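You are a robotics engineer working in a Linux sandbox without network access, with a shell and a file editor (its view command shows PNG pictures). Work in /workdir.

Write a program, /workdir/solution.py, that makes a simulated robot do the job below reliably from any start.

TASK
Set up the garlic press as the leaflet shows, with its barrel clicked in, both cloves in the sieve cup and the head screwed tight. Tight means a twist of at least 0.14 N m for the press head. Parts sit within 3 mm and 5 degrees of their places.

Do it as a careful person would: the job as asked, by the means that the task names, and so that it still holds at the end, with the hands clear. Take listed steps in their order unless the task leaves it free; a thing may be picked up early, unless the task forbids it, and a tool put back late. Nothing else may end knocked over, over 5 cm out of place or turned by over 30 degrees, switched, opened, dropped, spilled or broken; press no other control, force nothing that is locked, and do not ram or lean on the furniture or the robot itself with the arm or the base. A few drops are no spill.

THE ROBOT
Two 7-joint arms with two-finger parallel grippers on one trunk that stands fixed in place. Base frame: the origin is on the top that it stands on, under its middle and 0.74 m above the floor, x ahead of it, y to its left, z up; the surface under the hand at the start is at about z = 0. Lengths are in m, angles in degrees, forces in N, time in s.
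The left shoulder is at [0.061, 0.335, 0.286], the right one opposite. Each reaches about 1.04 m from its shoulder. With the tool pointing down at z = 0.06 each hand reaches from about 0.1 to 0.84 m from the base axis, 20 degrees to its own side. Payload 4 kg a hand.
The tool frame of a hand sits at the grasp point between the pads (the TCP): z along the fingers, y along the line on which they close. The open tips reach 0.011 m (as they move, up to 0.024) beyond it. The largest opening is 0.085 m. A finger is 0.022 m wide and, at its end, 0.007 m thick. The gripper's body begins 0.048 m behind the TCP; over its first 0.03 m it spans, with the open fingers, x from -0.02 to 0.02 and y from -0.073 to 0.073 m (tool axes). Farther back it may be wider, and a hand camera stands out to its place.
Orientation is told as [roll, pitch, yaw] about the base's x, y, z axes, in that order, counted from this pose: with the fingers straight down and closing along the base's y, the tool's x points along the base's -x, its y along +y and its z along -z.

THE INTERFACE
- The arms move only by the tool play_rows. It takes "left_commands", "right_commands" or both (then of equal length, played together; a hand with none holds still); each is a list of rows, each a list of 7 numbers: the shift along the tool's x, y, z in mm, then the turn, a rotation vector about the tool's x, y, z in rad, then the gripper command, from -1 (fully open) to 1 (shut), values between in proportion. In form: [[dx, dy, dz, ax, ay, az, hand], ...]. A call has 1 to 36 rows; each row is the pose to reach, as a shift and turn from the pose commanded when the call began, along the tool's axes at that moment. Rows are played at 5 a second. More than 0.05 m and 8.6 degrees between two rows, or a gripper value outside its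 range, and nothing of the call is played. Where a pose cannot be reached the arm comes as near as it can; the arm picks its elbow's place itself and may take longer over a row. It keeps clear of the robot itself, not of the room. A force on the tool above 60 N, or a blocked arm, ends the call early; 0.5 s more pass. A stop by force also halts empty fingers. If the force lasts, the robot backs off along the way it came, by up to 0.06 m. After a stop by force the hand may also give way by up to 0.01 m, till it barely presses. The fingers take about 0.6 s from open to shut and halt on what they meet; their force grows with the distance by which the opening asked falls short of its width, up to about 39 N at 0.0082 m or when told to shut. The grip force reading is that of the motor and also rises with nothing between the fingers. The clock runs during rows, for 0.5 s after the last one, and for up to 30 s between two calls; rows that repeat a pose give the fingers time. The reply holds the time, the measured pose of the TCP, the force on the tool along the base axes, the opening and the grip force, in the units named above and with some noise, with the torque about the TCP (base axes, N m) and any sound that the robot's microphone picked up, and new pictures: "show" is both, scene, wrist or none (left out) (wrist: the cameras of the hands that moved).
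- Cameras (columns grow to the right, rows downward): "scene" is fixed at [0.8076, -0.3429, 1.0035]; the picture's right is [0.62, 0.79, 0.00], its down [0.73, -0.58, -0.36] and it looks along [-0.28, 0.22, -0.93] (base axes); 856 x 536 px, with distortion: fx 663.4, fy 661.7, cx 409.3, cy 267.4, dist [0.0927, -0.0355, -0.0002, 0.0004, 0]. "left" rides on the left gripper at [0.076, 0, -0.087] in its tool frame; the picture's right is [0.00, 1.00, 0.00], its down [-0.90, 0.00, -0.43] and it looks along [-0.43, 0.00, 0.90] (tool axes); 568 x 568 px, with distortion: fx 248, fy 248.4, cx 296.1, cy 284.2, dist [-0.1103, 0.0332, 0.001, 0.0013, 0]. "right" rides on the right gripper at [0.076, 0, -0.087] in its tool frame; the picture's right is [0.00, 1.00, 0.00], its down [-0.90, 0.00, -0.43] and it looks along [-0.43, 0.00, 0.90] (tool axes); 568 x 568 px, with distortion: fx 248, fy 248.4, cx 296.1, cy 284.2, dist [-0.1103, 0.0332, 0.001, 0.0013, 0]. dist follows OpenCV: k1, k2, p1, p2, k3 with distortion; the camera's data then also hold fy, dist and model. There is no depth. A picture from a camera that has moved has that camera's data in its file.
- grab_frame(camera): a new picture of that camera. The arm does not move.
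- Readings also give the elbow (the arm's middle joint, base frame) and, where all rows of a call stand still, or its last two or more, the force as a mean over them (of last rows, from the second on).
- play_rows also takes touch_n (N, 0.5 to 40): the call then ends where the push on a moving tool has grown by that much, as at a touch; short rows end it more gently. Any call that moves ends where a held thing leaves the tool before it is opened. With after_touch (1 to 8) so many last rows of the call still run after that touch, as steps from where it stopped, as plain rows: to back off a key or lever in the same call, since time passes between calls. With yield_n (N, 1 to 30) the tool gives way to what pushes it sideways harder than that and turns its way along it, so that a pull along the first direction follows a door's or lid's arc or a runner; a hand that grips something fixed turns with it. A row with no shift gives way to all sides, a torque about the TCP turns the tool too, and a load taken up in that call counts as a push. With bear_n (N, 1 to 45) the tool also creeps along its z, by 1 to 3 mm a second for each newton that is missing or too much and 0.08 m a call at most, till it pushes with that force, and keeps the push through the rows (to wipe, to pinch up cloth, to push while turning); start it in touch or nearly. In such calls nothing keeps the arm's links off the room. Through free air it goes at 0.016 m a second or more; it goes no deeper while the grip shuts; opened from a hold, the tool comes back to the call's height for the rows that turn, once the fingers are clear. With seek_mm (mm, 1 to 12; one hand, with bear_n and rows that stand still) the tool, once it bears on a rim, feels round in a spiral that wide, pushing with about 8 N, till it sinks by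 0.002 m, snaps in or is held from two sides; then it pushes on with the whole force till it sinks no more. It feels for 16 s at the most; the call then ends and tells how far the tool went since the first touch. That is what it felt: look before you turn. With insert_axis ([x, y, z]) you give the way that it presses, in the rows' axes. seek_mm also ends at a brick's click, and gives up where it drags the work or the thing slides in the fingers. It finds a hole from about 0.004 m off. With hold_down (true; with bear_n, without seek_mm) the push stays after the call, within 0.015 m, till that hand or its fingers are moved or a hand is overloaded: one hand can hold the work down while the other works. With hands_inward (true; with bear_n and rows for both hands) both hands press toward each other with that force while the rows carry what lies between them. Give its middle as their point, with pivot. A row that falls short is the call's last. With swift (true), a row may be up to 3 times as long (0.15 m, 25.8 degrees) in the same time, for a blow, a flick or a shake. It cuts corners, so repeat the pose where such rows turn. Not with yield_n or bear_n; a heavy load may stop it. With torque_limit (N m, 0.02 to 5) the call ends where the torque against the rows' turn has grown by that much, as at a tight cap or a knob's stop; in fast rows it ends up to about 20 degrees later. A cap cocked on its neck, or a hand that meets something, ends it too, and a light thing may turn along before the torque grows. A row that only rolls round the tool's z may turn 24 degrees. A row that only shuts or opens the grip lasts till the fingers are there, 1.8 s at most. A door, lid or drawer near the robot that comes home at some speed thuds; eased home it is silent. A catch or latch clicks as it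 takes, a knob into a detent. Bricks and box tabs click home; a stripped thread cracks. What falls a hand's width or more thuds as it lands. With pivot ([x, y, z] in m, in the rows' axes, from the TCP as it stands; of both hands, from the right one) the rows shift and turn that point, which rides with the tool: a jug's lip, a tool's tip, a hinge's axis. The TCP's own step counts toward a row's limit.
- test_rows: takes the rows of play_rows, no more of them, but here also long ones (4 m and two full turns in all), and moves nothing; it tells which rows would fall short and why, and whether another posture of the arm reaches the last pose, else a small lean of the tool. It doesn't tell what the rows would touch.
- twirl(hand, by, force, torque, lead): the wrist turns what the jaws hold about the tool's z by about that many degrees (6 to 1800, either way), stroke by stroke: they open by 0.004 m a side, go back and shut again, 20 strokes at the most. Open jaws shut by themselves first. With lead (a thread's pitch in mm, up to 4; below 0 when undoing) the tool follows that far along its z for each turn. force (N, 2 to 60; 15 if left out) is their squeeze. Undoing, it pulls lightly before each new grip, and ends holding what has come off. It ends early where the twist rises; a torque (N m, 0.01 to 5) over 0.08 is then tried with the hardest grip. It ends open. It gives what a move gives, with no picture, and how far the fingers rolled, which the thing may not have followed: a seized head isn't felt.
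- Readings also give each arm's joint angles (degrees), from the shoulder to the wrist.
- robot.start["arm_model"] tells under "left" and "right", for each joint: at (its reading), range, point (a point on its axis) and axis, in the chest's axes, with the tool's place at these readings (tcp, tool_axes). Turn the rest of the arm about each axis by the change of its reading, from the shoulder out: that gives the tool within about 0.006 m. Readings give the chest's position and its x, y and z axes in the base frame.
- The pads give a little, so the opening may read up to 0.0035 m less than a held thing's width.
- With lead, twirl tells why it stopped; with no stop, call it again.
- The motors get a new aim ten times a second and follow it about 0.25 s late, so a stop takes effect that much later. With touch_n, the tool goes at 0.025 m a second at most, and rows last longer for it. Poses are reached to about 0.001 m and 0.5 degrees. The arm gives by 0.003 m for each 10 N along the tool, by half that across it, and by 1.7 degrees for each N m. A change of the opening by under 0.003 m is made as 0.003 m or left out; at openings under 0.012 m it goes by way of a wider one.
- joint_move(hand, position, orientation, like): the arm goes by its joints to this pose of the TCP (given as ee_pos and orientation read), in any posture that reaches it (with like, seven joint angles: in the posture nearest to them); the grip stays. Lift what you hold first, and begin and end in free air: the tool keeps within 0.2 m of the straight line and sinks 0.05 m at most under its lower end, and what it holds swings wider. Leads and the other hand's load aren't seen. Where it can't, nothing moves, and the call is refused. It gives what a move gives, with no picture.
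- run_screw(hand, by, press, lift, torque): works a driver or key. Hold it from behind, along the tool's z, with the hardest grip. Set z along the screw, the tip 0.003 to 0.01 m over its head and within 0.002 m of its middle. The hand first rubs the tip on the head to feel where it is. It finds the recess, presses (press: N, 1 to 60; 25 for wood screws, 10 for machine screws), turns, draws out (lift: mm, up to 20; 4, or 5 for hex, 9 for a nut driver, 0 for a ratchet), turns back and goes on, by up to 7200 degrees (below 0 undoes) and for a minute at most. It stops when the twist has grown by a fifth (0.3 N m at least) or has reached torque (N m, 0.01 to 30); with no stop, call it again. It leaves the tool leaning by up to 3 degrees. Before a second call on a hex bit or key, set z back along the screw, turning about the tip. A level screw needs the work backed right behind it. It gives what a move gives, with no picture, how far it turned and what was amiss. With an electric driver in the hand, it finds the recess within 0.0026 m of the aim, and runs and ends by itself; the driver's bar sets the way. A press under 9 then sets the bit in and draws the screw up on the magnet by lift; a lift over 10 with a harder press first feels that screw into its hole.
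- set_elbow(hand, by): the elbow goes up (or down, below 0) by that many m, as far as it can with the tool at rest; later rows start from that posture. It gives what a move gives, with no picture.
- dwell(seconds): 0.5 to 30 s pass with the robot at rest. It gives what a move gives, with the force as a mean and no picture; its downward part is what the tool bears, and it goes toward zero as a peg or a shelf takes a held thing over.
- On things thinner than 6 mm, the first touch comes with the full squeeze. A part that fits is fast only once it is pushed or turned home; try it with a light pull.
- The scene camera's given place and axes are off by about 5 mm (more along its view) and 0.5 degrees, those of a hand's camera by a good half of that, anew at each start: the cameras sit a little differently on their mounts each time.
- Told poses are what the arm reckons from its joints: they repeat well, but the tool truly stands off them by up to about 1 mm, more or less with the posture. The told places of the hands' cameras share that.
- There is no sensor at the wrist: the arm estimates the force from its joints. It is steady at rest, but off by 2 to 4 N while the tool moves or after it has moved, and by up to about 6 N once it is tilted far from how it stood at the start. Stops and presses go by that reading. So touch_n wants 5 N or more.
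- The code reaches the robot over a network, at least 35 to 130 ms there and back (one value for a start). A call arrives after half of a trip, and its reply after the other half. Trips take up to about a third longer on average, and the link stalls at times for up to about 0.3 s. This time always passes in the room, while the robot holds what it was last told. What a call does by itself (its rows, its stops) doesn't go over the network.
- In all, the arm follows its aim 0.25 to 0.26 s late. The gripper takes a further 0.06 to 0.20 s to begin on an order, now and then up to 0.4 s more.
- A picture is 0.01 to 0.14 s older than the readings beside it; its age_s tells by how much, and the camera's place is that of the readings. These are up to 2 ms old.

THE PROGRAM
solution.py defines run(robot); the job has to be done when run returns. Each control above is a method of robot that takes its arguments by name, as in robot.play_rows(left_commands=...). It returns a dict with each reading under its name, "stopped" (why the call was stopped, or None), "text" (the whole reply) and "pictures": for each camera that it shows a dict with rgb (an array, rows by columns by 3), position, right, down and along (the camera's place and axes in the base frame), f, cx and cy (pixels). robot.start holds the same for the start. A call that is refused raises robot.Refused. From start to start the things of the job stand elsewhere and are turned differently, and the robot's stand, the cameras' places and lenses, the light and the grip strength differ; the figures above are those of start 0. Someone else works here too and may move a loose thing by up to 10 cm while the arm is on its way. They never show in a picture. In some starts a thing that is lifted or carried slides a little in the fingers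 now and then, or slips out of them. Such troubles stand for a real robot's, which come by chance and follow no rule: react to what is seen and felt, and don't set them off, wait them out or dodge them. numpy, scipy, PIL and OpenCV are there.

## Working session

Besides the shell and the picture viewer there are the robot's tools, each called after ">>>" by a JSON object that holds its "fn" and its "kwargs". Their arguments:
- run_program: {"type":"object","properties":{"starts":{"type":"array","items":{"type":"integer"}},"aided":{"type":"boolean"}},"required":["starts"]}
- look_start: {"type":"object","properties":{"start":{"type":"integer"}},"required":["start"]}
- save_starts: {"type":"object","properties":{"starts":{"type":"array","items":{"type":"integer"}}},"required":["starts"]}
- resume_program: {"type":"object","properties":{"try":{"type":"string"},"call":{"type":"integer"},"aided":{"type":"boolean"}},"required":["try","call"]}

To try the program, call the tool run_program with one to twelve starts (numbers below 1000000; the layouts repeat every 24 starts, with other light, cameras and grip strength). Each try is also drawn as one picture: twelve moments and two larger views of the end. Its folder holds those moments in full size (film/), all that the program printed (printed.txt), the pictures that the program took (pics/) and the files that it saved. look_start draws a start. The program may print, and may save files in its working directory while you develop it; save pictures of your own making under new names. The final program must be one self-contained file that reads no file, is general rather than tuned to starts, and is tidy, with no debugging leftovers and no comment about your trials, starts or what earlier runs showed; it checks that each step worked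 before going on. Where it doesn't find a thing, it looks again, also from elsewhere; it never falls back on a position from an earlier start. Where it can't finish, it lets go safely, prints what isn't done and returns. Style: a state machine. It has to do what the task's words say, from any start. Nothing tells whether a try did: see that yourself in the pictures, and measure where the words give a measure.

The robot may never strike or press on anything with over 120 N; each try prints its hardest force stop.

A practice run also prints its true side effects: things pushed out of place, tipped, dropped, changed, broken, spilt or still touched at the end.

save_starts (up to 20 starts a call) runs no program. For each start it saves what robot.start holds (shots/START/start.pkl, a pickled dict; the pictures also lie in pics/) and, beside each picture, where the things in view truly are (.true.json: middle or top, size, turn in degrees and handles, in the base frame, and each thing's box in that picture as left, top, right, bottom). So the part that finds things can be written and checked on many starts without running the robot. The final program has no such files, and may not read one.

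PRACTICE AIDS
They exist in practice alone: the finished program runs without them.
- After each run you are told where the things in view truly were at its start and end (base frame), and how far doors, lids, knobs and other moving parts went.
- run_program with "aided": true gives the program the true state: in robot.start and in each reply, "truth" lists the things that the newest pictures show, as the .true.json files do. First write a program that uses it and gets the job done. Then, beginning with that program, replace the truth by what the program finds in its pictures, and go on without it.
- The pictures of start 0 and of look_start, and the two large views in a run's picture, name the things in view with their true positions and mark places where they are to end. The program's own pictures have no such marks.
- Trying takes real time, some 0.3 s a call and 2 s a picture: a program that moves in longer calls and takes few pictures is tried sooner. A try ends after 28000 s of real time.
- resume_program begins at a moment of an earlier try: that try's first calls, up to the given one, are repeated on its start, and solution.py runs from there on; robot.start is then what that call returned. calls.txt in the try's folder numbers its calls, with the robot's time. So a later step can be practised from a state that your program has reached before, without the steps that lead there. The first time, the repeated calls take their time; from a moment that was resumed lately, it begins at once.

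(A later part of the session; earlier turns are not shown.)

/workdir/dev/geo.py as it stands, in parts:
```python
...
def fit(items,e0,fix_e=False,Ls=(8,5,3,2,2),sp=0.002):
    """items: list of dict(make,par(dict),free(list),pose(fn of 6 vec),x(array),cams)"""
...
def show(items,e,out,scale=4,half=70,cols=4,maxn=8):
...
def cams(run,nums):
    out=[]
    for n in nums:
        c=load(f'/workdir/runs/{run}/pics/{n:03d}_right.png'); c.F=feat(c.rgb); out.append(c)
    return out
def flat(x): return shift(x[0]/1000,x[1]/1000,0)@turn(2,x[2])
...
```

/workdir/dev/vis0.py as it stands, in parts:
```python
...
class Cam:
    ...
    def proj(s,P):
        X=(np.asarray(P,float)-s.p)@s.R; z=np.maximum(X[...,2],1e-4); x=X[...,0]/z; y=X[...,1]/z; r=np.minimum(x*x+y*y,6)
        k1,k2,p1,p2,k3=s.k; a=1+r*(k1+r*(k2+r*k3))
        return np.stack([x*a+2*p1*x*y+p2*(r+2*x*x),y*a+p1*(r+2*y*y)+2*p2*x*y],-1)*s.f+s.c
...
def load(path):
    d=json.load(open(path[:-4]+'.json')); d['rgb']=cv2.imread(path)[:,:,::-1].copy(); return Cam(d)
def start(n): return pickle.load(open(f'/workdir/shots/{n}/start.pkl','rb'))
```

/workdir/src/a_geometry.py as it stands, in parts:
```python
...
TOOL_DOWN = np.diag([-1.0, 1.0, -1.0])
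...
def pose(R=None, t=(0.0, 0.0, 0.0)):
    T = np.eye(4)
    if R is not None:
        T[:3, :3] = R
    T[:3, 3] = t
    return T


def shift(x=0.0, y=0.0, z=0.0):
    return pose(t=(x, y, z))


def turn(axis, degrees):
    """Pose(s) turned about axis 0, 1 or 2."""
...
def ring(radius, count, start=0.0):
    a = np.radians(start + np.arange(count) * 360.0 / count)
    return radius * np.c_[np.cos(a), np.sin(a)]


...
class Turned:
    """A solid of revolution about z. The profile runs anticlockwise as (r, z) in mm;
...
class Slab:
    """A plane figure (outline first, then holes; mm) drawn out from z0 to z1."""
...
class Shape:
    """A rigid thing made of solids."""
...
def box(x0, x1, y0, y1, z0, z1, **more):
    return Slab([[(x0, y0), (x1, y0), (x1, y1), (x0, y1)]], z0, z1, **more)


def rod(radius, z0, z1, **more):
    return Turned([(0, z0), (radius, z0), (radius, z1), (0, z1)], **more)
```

View /workdir/tmp/a.jpg

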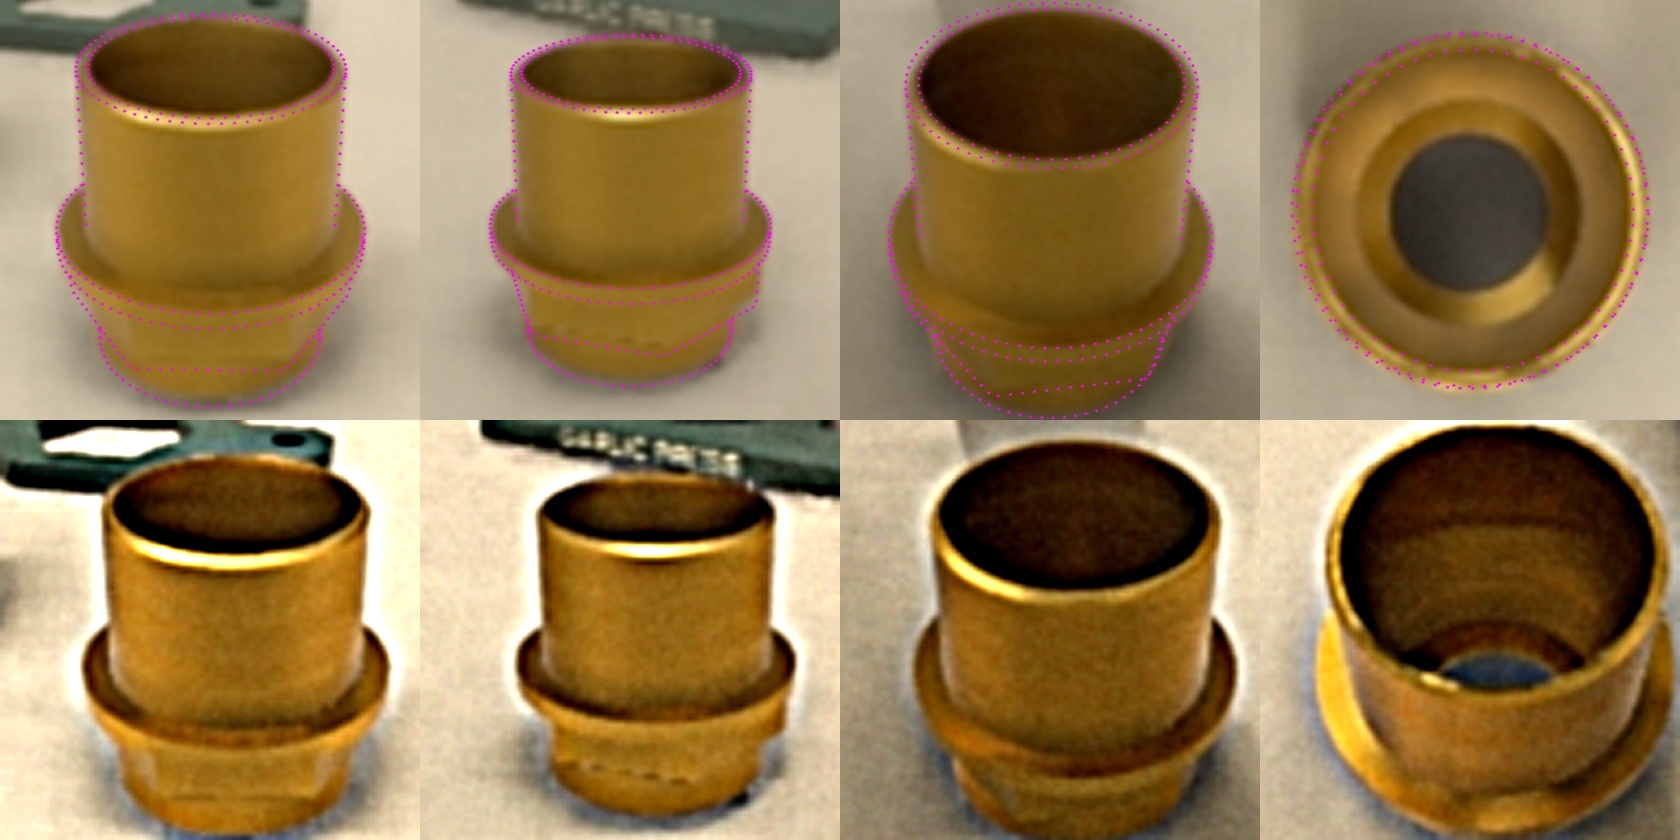

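View /workdir/tmp/b.jpg

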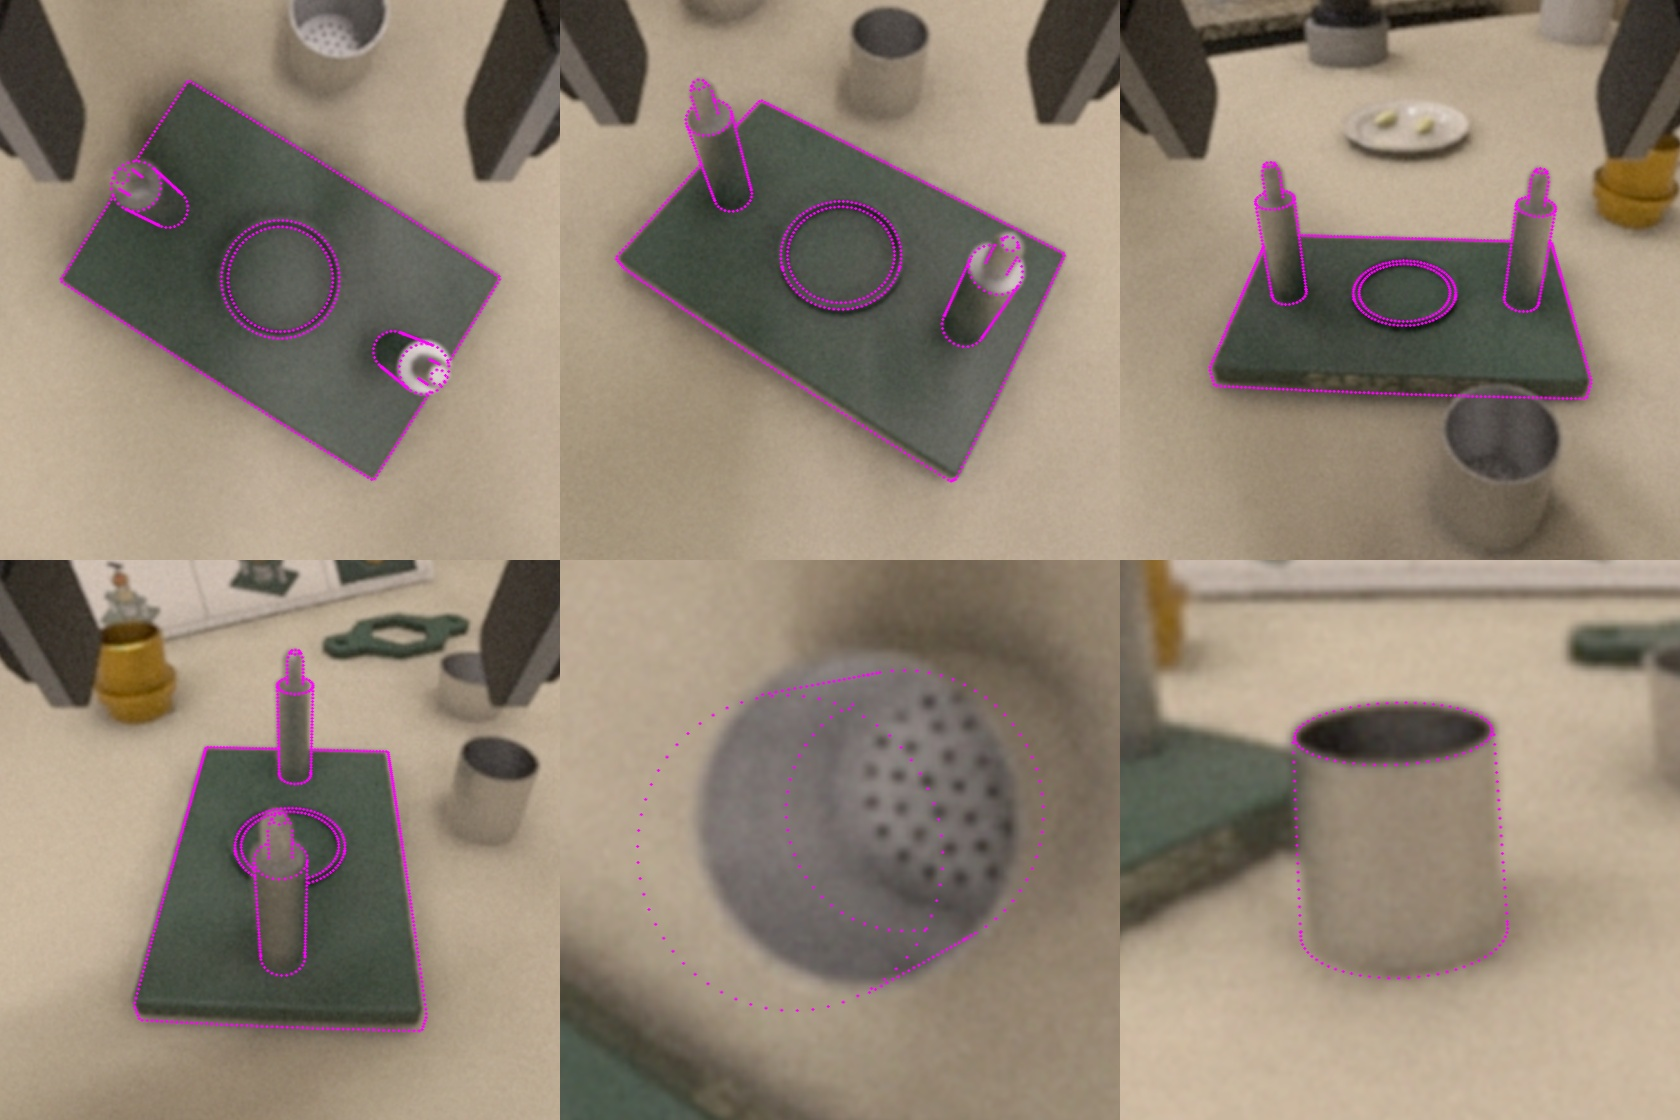

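View /workdir/tmp/c.jpg

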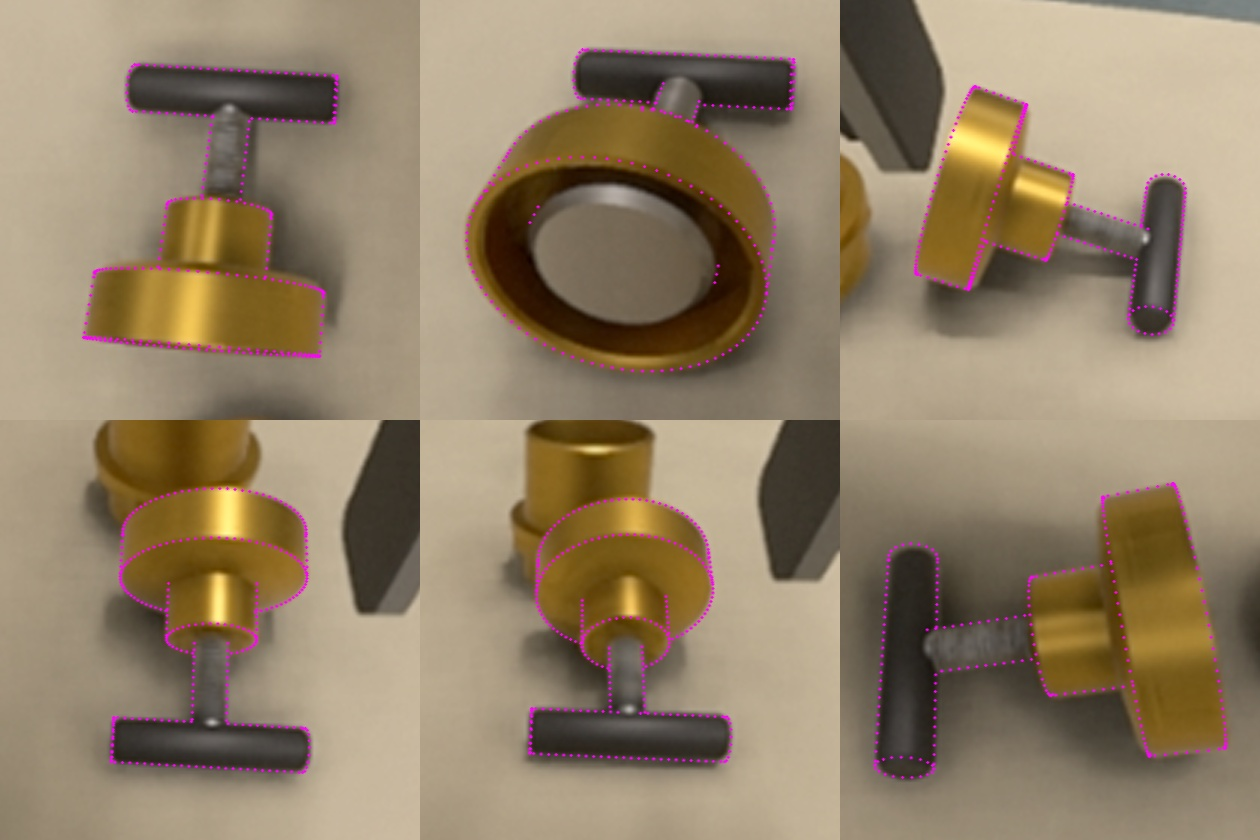

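```bash
cd /workdir
cat > src/b_things.py <<'E'


# ----------------------------------------------------------------------------
# The things of the job and the robot's fixed parts (mm)
# ----------------------------------------------------------------------------

def post(x):
    return Turned([(0, 12), (9, 12), (9, 70), (4.2, 70), (4.2, 84), (2.5, 88), (0, 88)],
                  rims=(2,), at=shift(x))


YOKE_SIDE = [(74, 8), (66, 16), (44, 16), (22, 36), (-22, 36), (-44, 16), (-66, 16), (-74, 8)]
LEAFLET_SLOPE = 26.5

SHAPES = {
    "stand": Shape(box(-85, 85, -55, 55, 0, 12, tint="green"), post(0.06), post(-0.06),
                   Turned([(24, 12), (27, 12), (27, 16), (24, 16)], tint="green")),
    "catch cup": Shape(Turned([(0, 0), (22, 0), (27, 32), (25.5, 32), (21.9, 1.5), (0, 1.5)],
                              rims=(1, 3, 4), tint="steel")),
    "yoke": Shape(Slab([YOKE_SIDE + [(-x, -y) for x, y in YOKE_SIDE], ring(28.5, 6)], -5, 5,
                       tint="green")),
    "barrel": Shape(Turned([(16, 0), (22, 0), (22, 23), (29, 23), (29, 26.2), (23.3, 26.2), (23.3, 58),
                            (21, 58), (21, 8), (16, 8)], rims=(1, 3, 4, 6, 7), tint="brass"),
                    Slab([ring(27.2, 6), ring(21, 12)], 10, 23, tint="brass", shows=False)),
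    "sieve cup": Shape(Turned([(0, 0), (20, 0), (20, 44), (18.8, 44), (18.8, 1.5), (0, 1.5)],
                              rims=(1, 3), tint="steel")),
    "head": Shape(Turned([(0, 8), (24, 8), (24, 0), (27, 0), (27, 14.5), (12.6, 14.5), (12.6, 32.5), (0, 32.5)],
                         rims=(3, 4, 6), tint="brass"),
                  rod(17.5, 1, 8), rod(4.7, 32.5, 60),
                  rod(6, -26.3, 26.3, rims=(1, 2), at=shift(z=0.064) @ turn(1, 90), tint="black")),
    "clove": Shape(Turned([(0, -13.5), (4.6, -12.6), (6.6, -9), (7.2, -4), (6.6, 1), (4.6, 6), (2, 10.5), (0, 13.5)],
                          tint="garlic")),
    "saucer": Shape(Turned([(0, 0), (40, 0), (55, 12.5), (55, 15), (48, 13), (38, 4), (0, 4)], rims=(2, 3, 5))),
    "leaflet": Shape(box(-210, 210, -2, 2, 0, 297, at=shift(y=-0.095) @ turn(0, -LEAFLET_SLOPE)),
                     box(-210, 210, -95, 96, 0, 3, shows=False)),
}

MAST = Shape(rod(46, 0, 50), rod(36, 50, 90), box(-90, 75, -28, 28, 80, 115),
             box(-22, 22, -22, 22, 0, 800, at=shift(z=0.1) @ turn(1, -8)))


def finger_reach(opening):
    """How far (m) the fingertips lie beyond the TCP at an opening."""
    return 0.011 + math.sqrt(0.0572 ** 2 - (opening / 2 - 0.0055) ** 2) - 0.0436


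def hand_shape(opening):
    """The gripper with its camera, in the tool frame."""
    half, tip = 500 * opening, 1000 * finger_reach(opening)
    knuckle = 58 + 0.22 * half
    across = turn(1, 90) @ turn(2, 90)
    solids = [rod(38, -175, -92), box(-20, 20, -43, 43, -95, -65), box(-20, 20, -20, 20, -65, -48),
              box(-60, -30, -16, 16, -112, -72), box(30, 88, -46, 46, -165, -138),
              box(-13, 13, -22, 22, -25, 2, at=shift(0.076, 0, -0.087) @ turn(1, -25.6))]
    for side in (1, -1):
        pad = [(half, tip), (half, tip - 38), (half + 14, tip - 38), (half + 13, tip - 18), (half + 7, tip)]
        link = [(half - 1, tip - 38), (8, -80), (knuckle, -85), (knuckle + 3, -72), (half + 21, tip - 40)]
        for figure, width in ((pad, 11), (link, 19)):
            solids.append(Slab([[(side * y, z) for y, z in figure[::side]]], -width, width, at=across))
    return Shape(*solids)
E
cat > tmp/t.py <<'E'
exec(open('/workdir/dev/geo.py').read()); exec(open('/workdir/src/b_things.py').read())
def item(sh,pose,x,c,**k): return dict(make=lambda p:sh,par={},free=[],pose=pose,x=np.array(x,float),cams=c,**k)
r='006_start23'
S=item(SHAPES['stand'],flat,[454,-180,-122],cams(r,[38,43,48,53,58,63,68]))
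e=fit([S],np.zeros(6),Ls=(5,3,2,2))
for n in [7,12,17,22,26,31]:
    V=item(SHAPES['sieve cup'],flat,[565,-203,0],cams(r,[n])); fit([V],e,fix_e=True,Ls=(16,10,6,3,2))
r='006_start14'; 
Y=item(SHAPES['yoke'],lambda x:flat(x)@shift(z=0.005),[456,-83,167.],cams(r,[43,48,53,58])); e=fit([Y],[0.75,4.18,-3,0.21,0.29,-0.12],Ls=(4,3,2,2))
P=item(SHAPES['saucer'],flat,[272,-101,0],cams(r,[90,104]),half=125)
K=item(SHAPES['clove'],lambda x:shift(*x[:3]/1000)@turn(2,x[3])@turn(1,x[4]),[289,-100,11,-80,99],cams(r,[90,99,104,94,108]),half=40,show=2)
fit([P,K],e,fix_e=True,Ls=(8,5,3,2)); show([P,K],e,'/workdir/tmp/a.jpg',scale=3)
ims=[]
for n,yaw,w in [(4,0,0.085),(6,-90,0.085),(9,-90,0.042),(11,-90,0.0)]:
    H=item(hand_shape(w),lambda x:shift(0.42,0.1,0.32)@turn(2,yaw)@pose(TOOL_DOWN),[0],cams('005_start1',[n]),half=100)
    show([H],np.array([-1.3,0.6,-3,0.07,0.43,-0.7]),'/workdir/tmp/b.jpg',scale=3,cols=1); ims.append(cv2.imread('/workdir/tmp/b.jpg'))
M=item(MAST,lambda x:np.eye(4),[0],cams('006_start9',[5,8,10])+[Cam(start(7)['pictures']['scene'])],half=270); show([M],np.zeros(6),'/workdir/tmp/b.jpg',scale=3)
A=[item(SHAPES['leaflet'],flat,x,[Cam(start(s)['pictures']['scene'])],half=200) for s,x in [(6,[472,190,-12]),(5,[494,-88,-98]),(11,[537,209,16]),(29,[494,-88,-98])]]; show(A,np.zeros(6),'/workdir/tmp/c.jpg',scale=3)
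cv2.imwrite('/workdir/tmp/a.jpg',np.vstack([cv2.imread('/workdir/tmp/a.jpg'),np.hstack(ims),cv2.imread('/workdir/tmp/b.jpg'),cv2.imread('/workdir/tmp/c.jpg')]))
print([round(finger_reach(w),4) for w in (0,0.02,0.04,0.054,0.072,0.085)])
E
python3 tmp/t.py
```

```text
rms 0.289 cam [-2.24 -0.18  1.36 -0.04  0.28 -0.35]
[ 454.34 -179.83 -122.02] {}
rms 0.374 cam [-2.24 -0.18  1.36 -0.04  0.28 -0.35]
[ 567.43 -211.95   -0.  ] {}
rms 0.239 cam [-2.24 -0.18  1.36 -0.04  0.28 -0.35]
[ 562.63 -204.81    0.  ] {}
rms 0.23 cam [-2.24 -0.18  1.36 -0.04  0.28 -0.35]
[ 563.43 -204.83    0.  ] {}
rms 0.276 cam [-2.24 -0.18  1.36 -0.04  0.28 -0.35]
[ 563.24 -205.08   -0.  ] {}
rms 0.293 cam [-2.24 -0.18  1.36 -0.04  0.28 -0.35]
[ 564.68 -205.06    0.  ] {}
rms 0.177 cam [-2.24 -0.18  1.36 -0.04  0.28 -0.35]
[ 563.53 -204.12    0.  ] {}
rms 0.242 cam [ 0.61  2.68 -3.61 -0.25  0.32 -0.27]
[455.46 -82.21 166.76] {}
rms 0.574 cam [ 0.61  2.68 -3.61 -0.25  0.32 -0.27]
[ 270.53 -101.76   -0.02] {}
[ 288.29 -100.08   11.61  -87.28   88.85] {}
[0.0243, 0.0244, 0.0227, 0.0204, 0.0158, 0.011]
```

View /workdir/tmp/a.jpg

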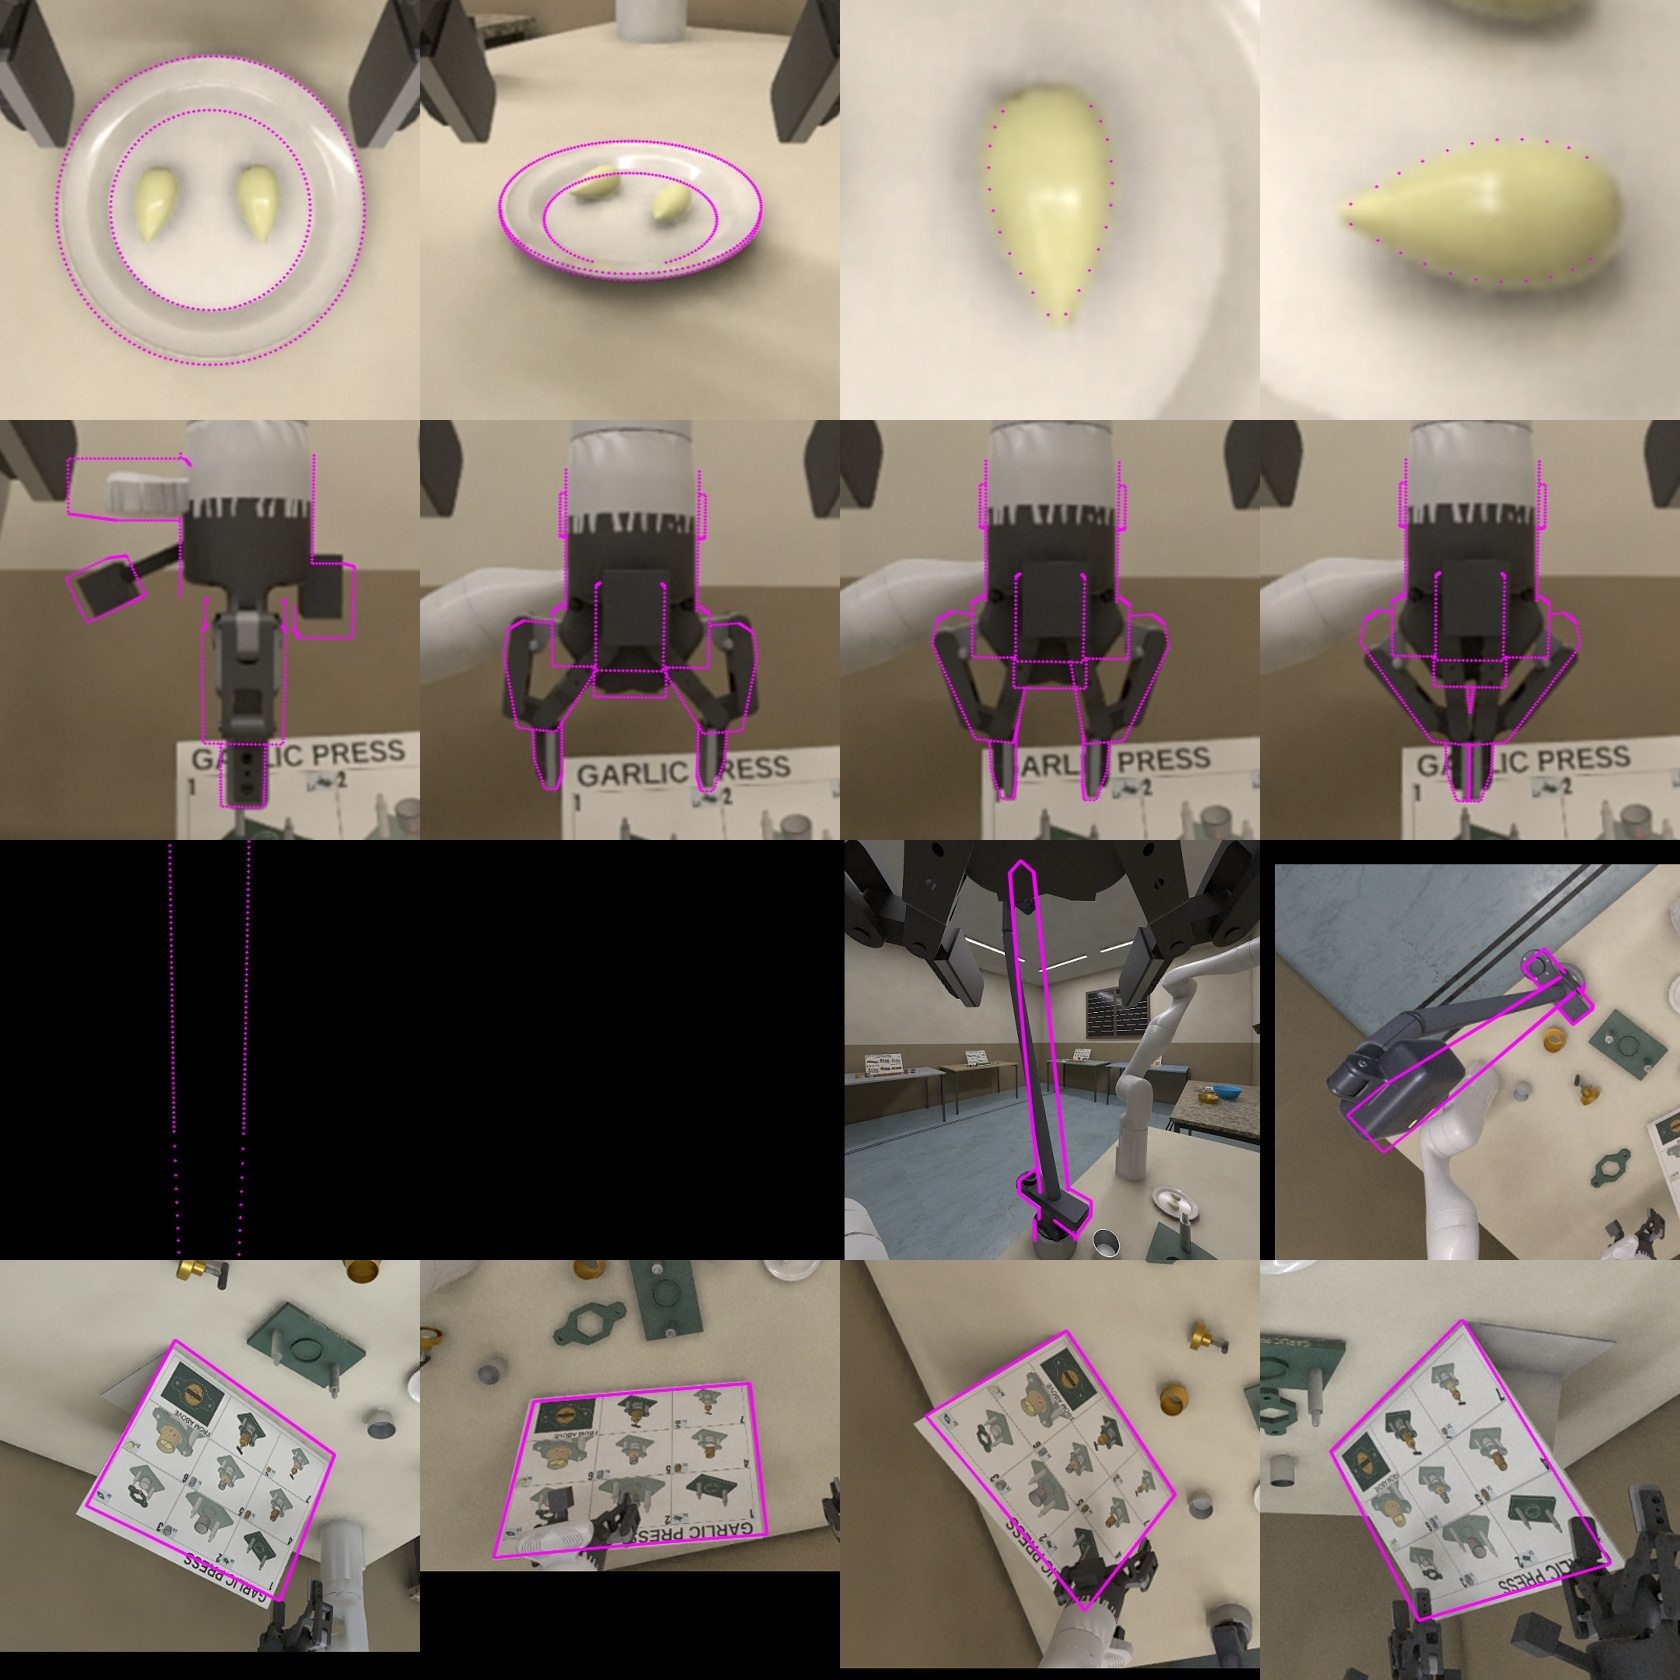

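```bash
cd /workdir; python3 - <<'E'
s=open('src/b_things.py').read()
s=s.replace("LEAFLET_SLOPE = 26.5\n","")
s=s.replace("""    "leaflet": Shape(box(-210, 210, -2, 2, 0, 297, at=shift(y=-0.095) @ turn(0, -LEAFLET_SLOPE)),
                     box(-210, 210, -95, 96, 0, 3, shows=False)),""","""    "leaflet": Shape(box(-210, 210, 0, 3, 0, 323, at=shift(y=-0.094) @ turn(0, -35), tint="paper"),
                     box(-210, 210, -90, 96, 0, 3, shows=False)),""")
s=s.replace("box(-22, 22, -22, 22, 0, 800, at=shift(z=0.1) @ turn(1, -8))","box(-22, 16, -18, 18, 0, 900, at=shift(z=0.1) @ turn(1, -13))")
s=s.replace("box(-60, -30, -16, 16, -112, -72), box(30, 88, -46, 46, -165, -138),","box(-55, -30, -17, 17, -116, -78), box(30, 76, -46, 46, -162, -138),")
open('src/b_things.py','w').write(s)
E
cat > tmp/t.py <<'E'
exec(open('/workdir/dev/geo.py').read()); exec(open('/workdir/src/b_things.py').read())
def truth(s):
    T={}
    for c in ['scene','left','right']:
        for t in json.load(open(f'/workdir/shots/{s}/pics/000_{c}.true.json'))['things']: T[(t['name'],tuple(t['centre']))]=t
    return list(T.values())
ims=[];tiles=[]
for s in [0,2,4,6,7,9,10,11,17,20,28,29,36,38,23,12]:
    c=Cam(start(s)['pictures']['scene'])
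    X,Y=np.meshgrid(np.linspace(0.05,0.7,40),np.linspace(-0.38,0.4,40)); u=c.proj(np.stack([X,Y,0*X],-1).reshape(-1,3)).astype(int)
    u=u[(u[:,0]>=0)&(u[:,0]<856)&(u[:,1]>=0)&(u[:,1]<536)]
    l=np.log(cv2.GaussianBlur(c.rgb.astype(np.float32),(0,0),1.0)+8)
    F=np.dstack([l.mean(2),l[...,0]-l[...,1],l[...,1]-l[...,2]])
    v=F[u[:,1],u[:,0]]; 
    m=np.median(v[(v[:,2]>np.percentile(v[:,2],40))&(v[:,0]>np.percentile(v[:,0],35))],0)
    F=F-m
    out=[]
    for t in truth(s):
        p=np.array(t['centre']); n=t['name']
        if 'cup' in n: p[2]*=2
        if 'stand' in n: p[2]=0.012
        if 'saucer' in n: p=p+0.028*np.array([-np.sin(np.radians(t['yaw'])),np.cos(np.radians(t['yaw'])),0])
        if 'yoke' in n or 'head' in n: continue
        uu=np.round(c.proj(p)).astype(int)
        if 0<=uu[0]<856 and 0<=uu[1]<536 and any(n==k['name'] for k in json.load(open(f'/workdir/shots/{s}/pics/000_scene.true.json'))['things']): out.append(n.split()[-2 if 'cup' in n else -1][:5]+' %.1f %.2f %.2f'%tuple(F[uu[1],uu[0]]))
    print(s,m,' | '.join(sorted(out)))
    ims.append(np.clip(np.dstack([128-F[...,2]*350,128+F[...,0]*80,128+F[...,1]*500]),0,255).astype(np.uint8))
cv2.imwrite('/workdir/tmp/a.jpg',cv2.resize(np.vstack([np.hstack(ims[i:i+3]) for i in (3,6,9)]),None,fx=0.66,fy=0.66,interpolation=cv2.INTER_AREA))
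E
python3 tmp/t.py
```

```text
0 [4.97 0.05 0.11] barre -0.8 0.27 0.75 | catch -0.6 -0.04 -0.14 | clove -0.1 -0.02 -0.07 | clove -0.1 -0.04 -0.07 | leafl -0.1 -0.02 -0.07 | sauce 0.0 -0.02 -0.08 | sieve -0.4 -0.06 -0.17 | stand -1.0 -0.26 -0.01
2 [5.13 0.12 0.08] barre -0.7 -0.01 -0.03 | catch -0.4 -0.05 -0.15 | clove 0.1 -0.03 0.01 | clove 0.1 -0.03 0.02 | leafl 0.0 -0.02 -0.08 | sauce 0.1 -0.03 -0.08 | sieve -0.0 -0.05 -0.15 | stand -0.8 -0.21 -0.06
4 [5.04 0.04 0.09] barre -0.6 0.22 0.62 | catch 0.4 -0.06 -0.15 | clove -0.0 -0.04 0.15 | clove -0.0 -0.04 0.17 | leafl 0.1 -0.03 -0.09 | sauce 0.1 -0.03 -0.08 | sieve -0.4 -0.06 -0.17 | stand -0.8 -0.21 -0.05
6 [5.14 0.02 0.1 ] barre -0.8 0.31 1.11 | catch -0.8 -0.04 -0.12 | clove -0.0 -0.02 -0.07 | clove 0.0 -0.02 -0.06 | leafl -0.0 -0.02 -0.09 | sauce 0.0 -0.02 -0.06 | sieve -0.7 -0.05 -0.15 | stand -1.0 -0.30 0.01
7 [5.09 0.09 0.14] barre -0.6 0.07 0.10 | catch -0.2 -0.04 -0.13 | clove -0.0 -0.04 0.07 | clove 0.0 -0.03 0.01 | leafl 0.2 -0.04 -0.15 | sauce 0.1 -0.03 -0.07 | sieve -0.3 -0.05 -0.15 | stand -0.9 -0.25 -0.03
9 [4.89 0.03 0.11] barre -0.8 0.05 0.05 | catch 0.1 -0.06 -0.17 | clove 0.1 -0.04 0.18 | clove 0.1 -0.04 0.20 | leafl 0.0 -0.03 -0.09 | sauce 0.2 -0.03 -0.09 | sieve -0.5 -0.07 -0.16 | stand -0.9 -0.26 -0.04
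10 [5.04 0.07 0.17] barre -0.5 0.22 0.63 | catch -0.2 -0.05 -0.15 | clove 0.0 -0.03 -0.01 | clove 0.0 -0.04 -0.03 | leafl 0.1 -0.02 -0.10 | sauce 0.2 -0.04 -0.09 | sieve -0.8 -0.06 -0.16 | stand -0.8 -0.21 -0.07
11 [5.03 0.09 0.17] barre -0.8 0.13 0.29 | catch -0.3 -0.05 -0.16 | clove -0.2 -0.01 0.00 | clove -0.3 -0.01 0.07 | leafl -0.0 -0.02 -0.08 | sauce 0.2 -0.03 -0.09 | sieve 0.2 -0.05 -0.16 | stand -0.9 -0.21 -0.06
17 [5.25 0.13 0.18] barre -0.8 0.04 0.02 | catch -0.8 0.01 -0.05 | clove 0.0 -0.03 -0.02 | clove 0.1 -0.03 -0.01 | leafl -0.1 -0.03 -0.08 | sauce 0.1 -0.02 -0.08 | sieve -0.5 -0.04 -0.14 | stand -0.9 -0.25 -0.01
20 [4.85 0.03 0.12] barre -0.8 0.00 -0.01 | catch -0.2 -0.05 -0.15 | clove -0.4 -0.03 0.18 | clove -2.0 -0.02 -0.05 | leafl 0.1 -0.02 -0.08 | sauce 0.1 -0.02 -0.09 | sieve 0.1 -0.07 -0.17 | stand -0.8 -0.18 -0.10
28 [4.94 0.06 0.15] barre -0.8 0.27 1.10 | catch -0.7 -0.06 -0.17 | clove -0.0 -0.03 0.12 | clove 0.0 -0.04 0.19 | leafl -0.1 -0.05 -0.15 | sauce 0.1 -0.03 -0.10 | sieve -0.2 -0.05 -0.15 | stand -1.0 -0.30 -0.00
29 [5.08 0.03 0.11] barre -1.0 0.24 1.09 | catch -0.7 -0.05 -0.15 | clove 0.1 -0.04 0.18 | clove 0.2 -0.04 0.14 | leafl 0.1 -0.02 -0.09 | sauce 0.2 -0.03 -0.09 | sieve -1.3 -0.06 -0.10 | stand -1.0 -0.30 0.01
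36 [5.03 0.13 0.19] barre -0.9 0.27 1.22 | catch -0.7 -0.07 -0.14 | clove 0.1 -0.04 0.21 | clove 0.1 -0.05 0.18 | leafl 0.1 -0.02 -0.09 | sauce 0.2 -0.03 -0.08 | sieve -0.9 -0.04 -0.14 | stand 0.2 -0.05 -0.15
38 [ 4.9 -0.   0.1] barre -0.9 0.12 0.24 | catch -0.1 -0.05 -0.17 | clove -0.2 -0.03 0.03 | clove -0.2 -0.03 0.06 | leafl 0.0 -0.02 -0.08 | sauce 0.2 -0.03 -0.09 | sieve 0.0 -0.04 -0.16 | stand -0.9 -0.25 -0.04
23 [5.14 0.13 0.23] barre -1.5 0.36 1.20 | catch -0.1 -0.05 -0.15 | clove 0.1 -0.03 0.12 | clove 0.1 -0.04 0.07 | leafl 0.1 -0.02 -0.08 | sauce 0.1 -0.03 -0.08 | sieve -0.1 -0.05 -0.17 | stand -0.8 -0.19 -0.04
12 [5.22 0.05 0.15] barre -1.3 0.38 1.36 | catch -0.1 -0.06 -0.16 | clove -0.1 -0.02 -0.04 | clove 0.0 -0.03 -0.07 | leafl 0.0 -0.03 -0.08 | sauce 0.1 -0.03 -0.08 | sieve 0.2 -0.05 -0.17 | stand -1.0 -0.25 -0.03
```

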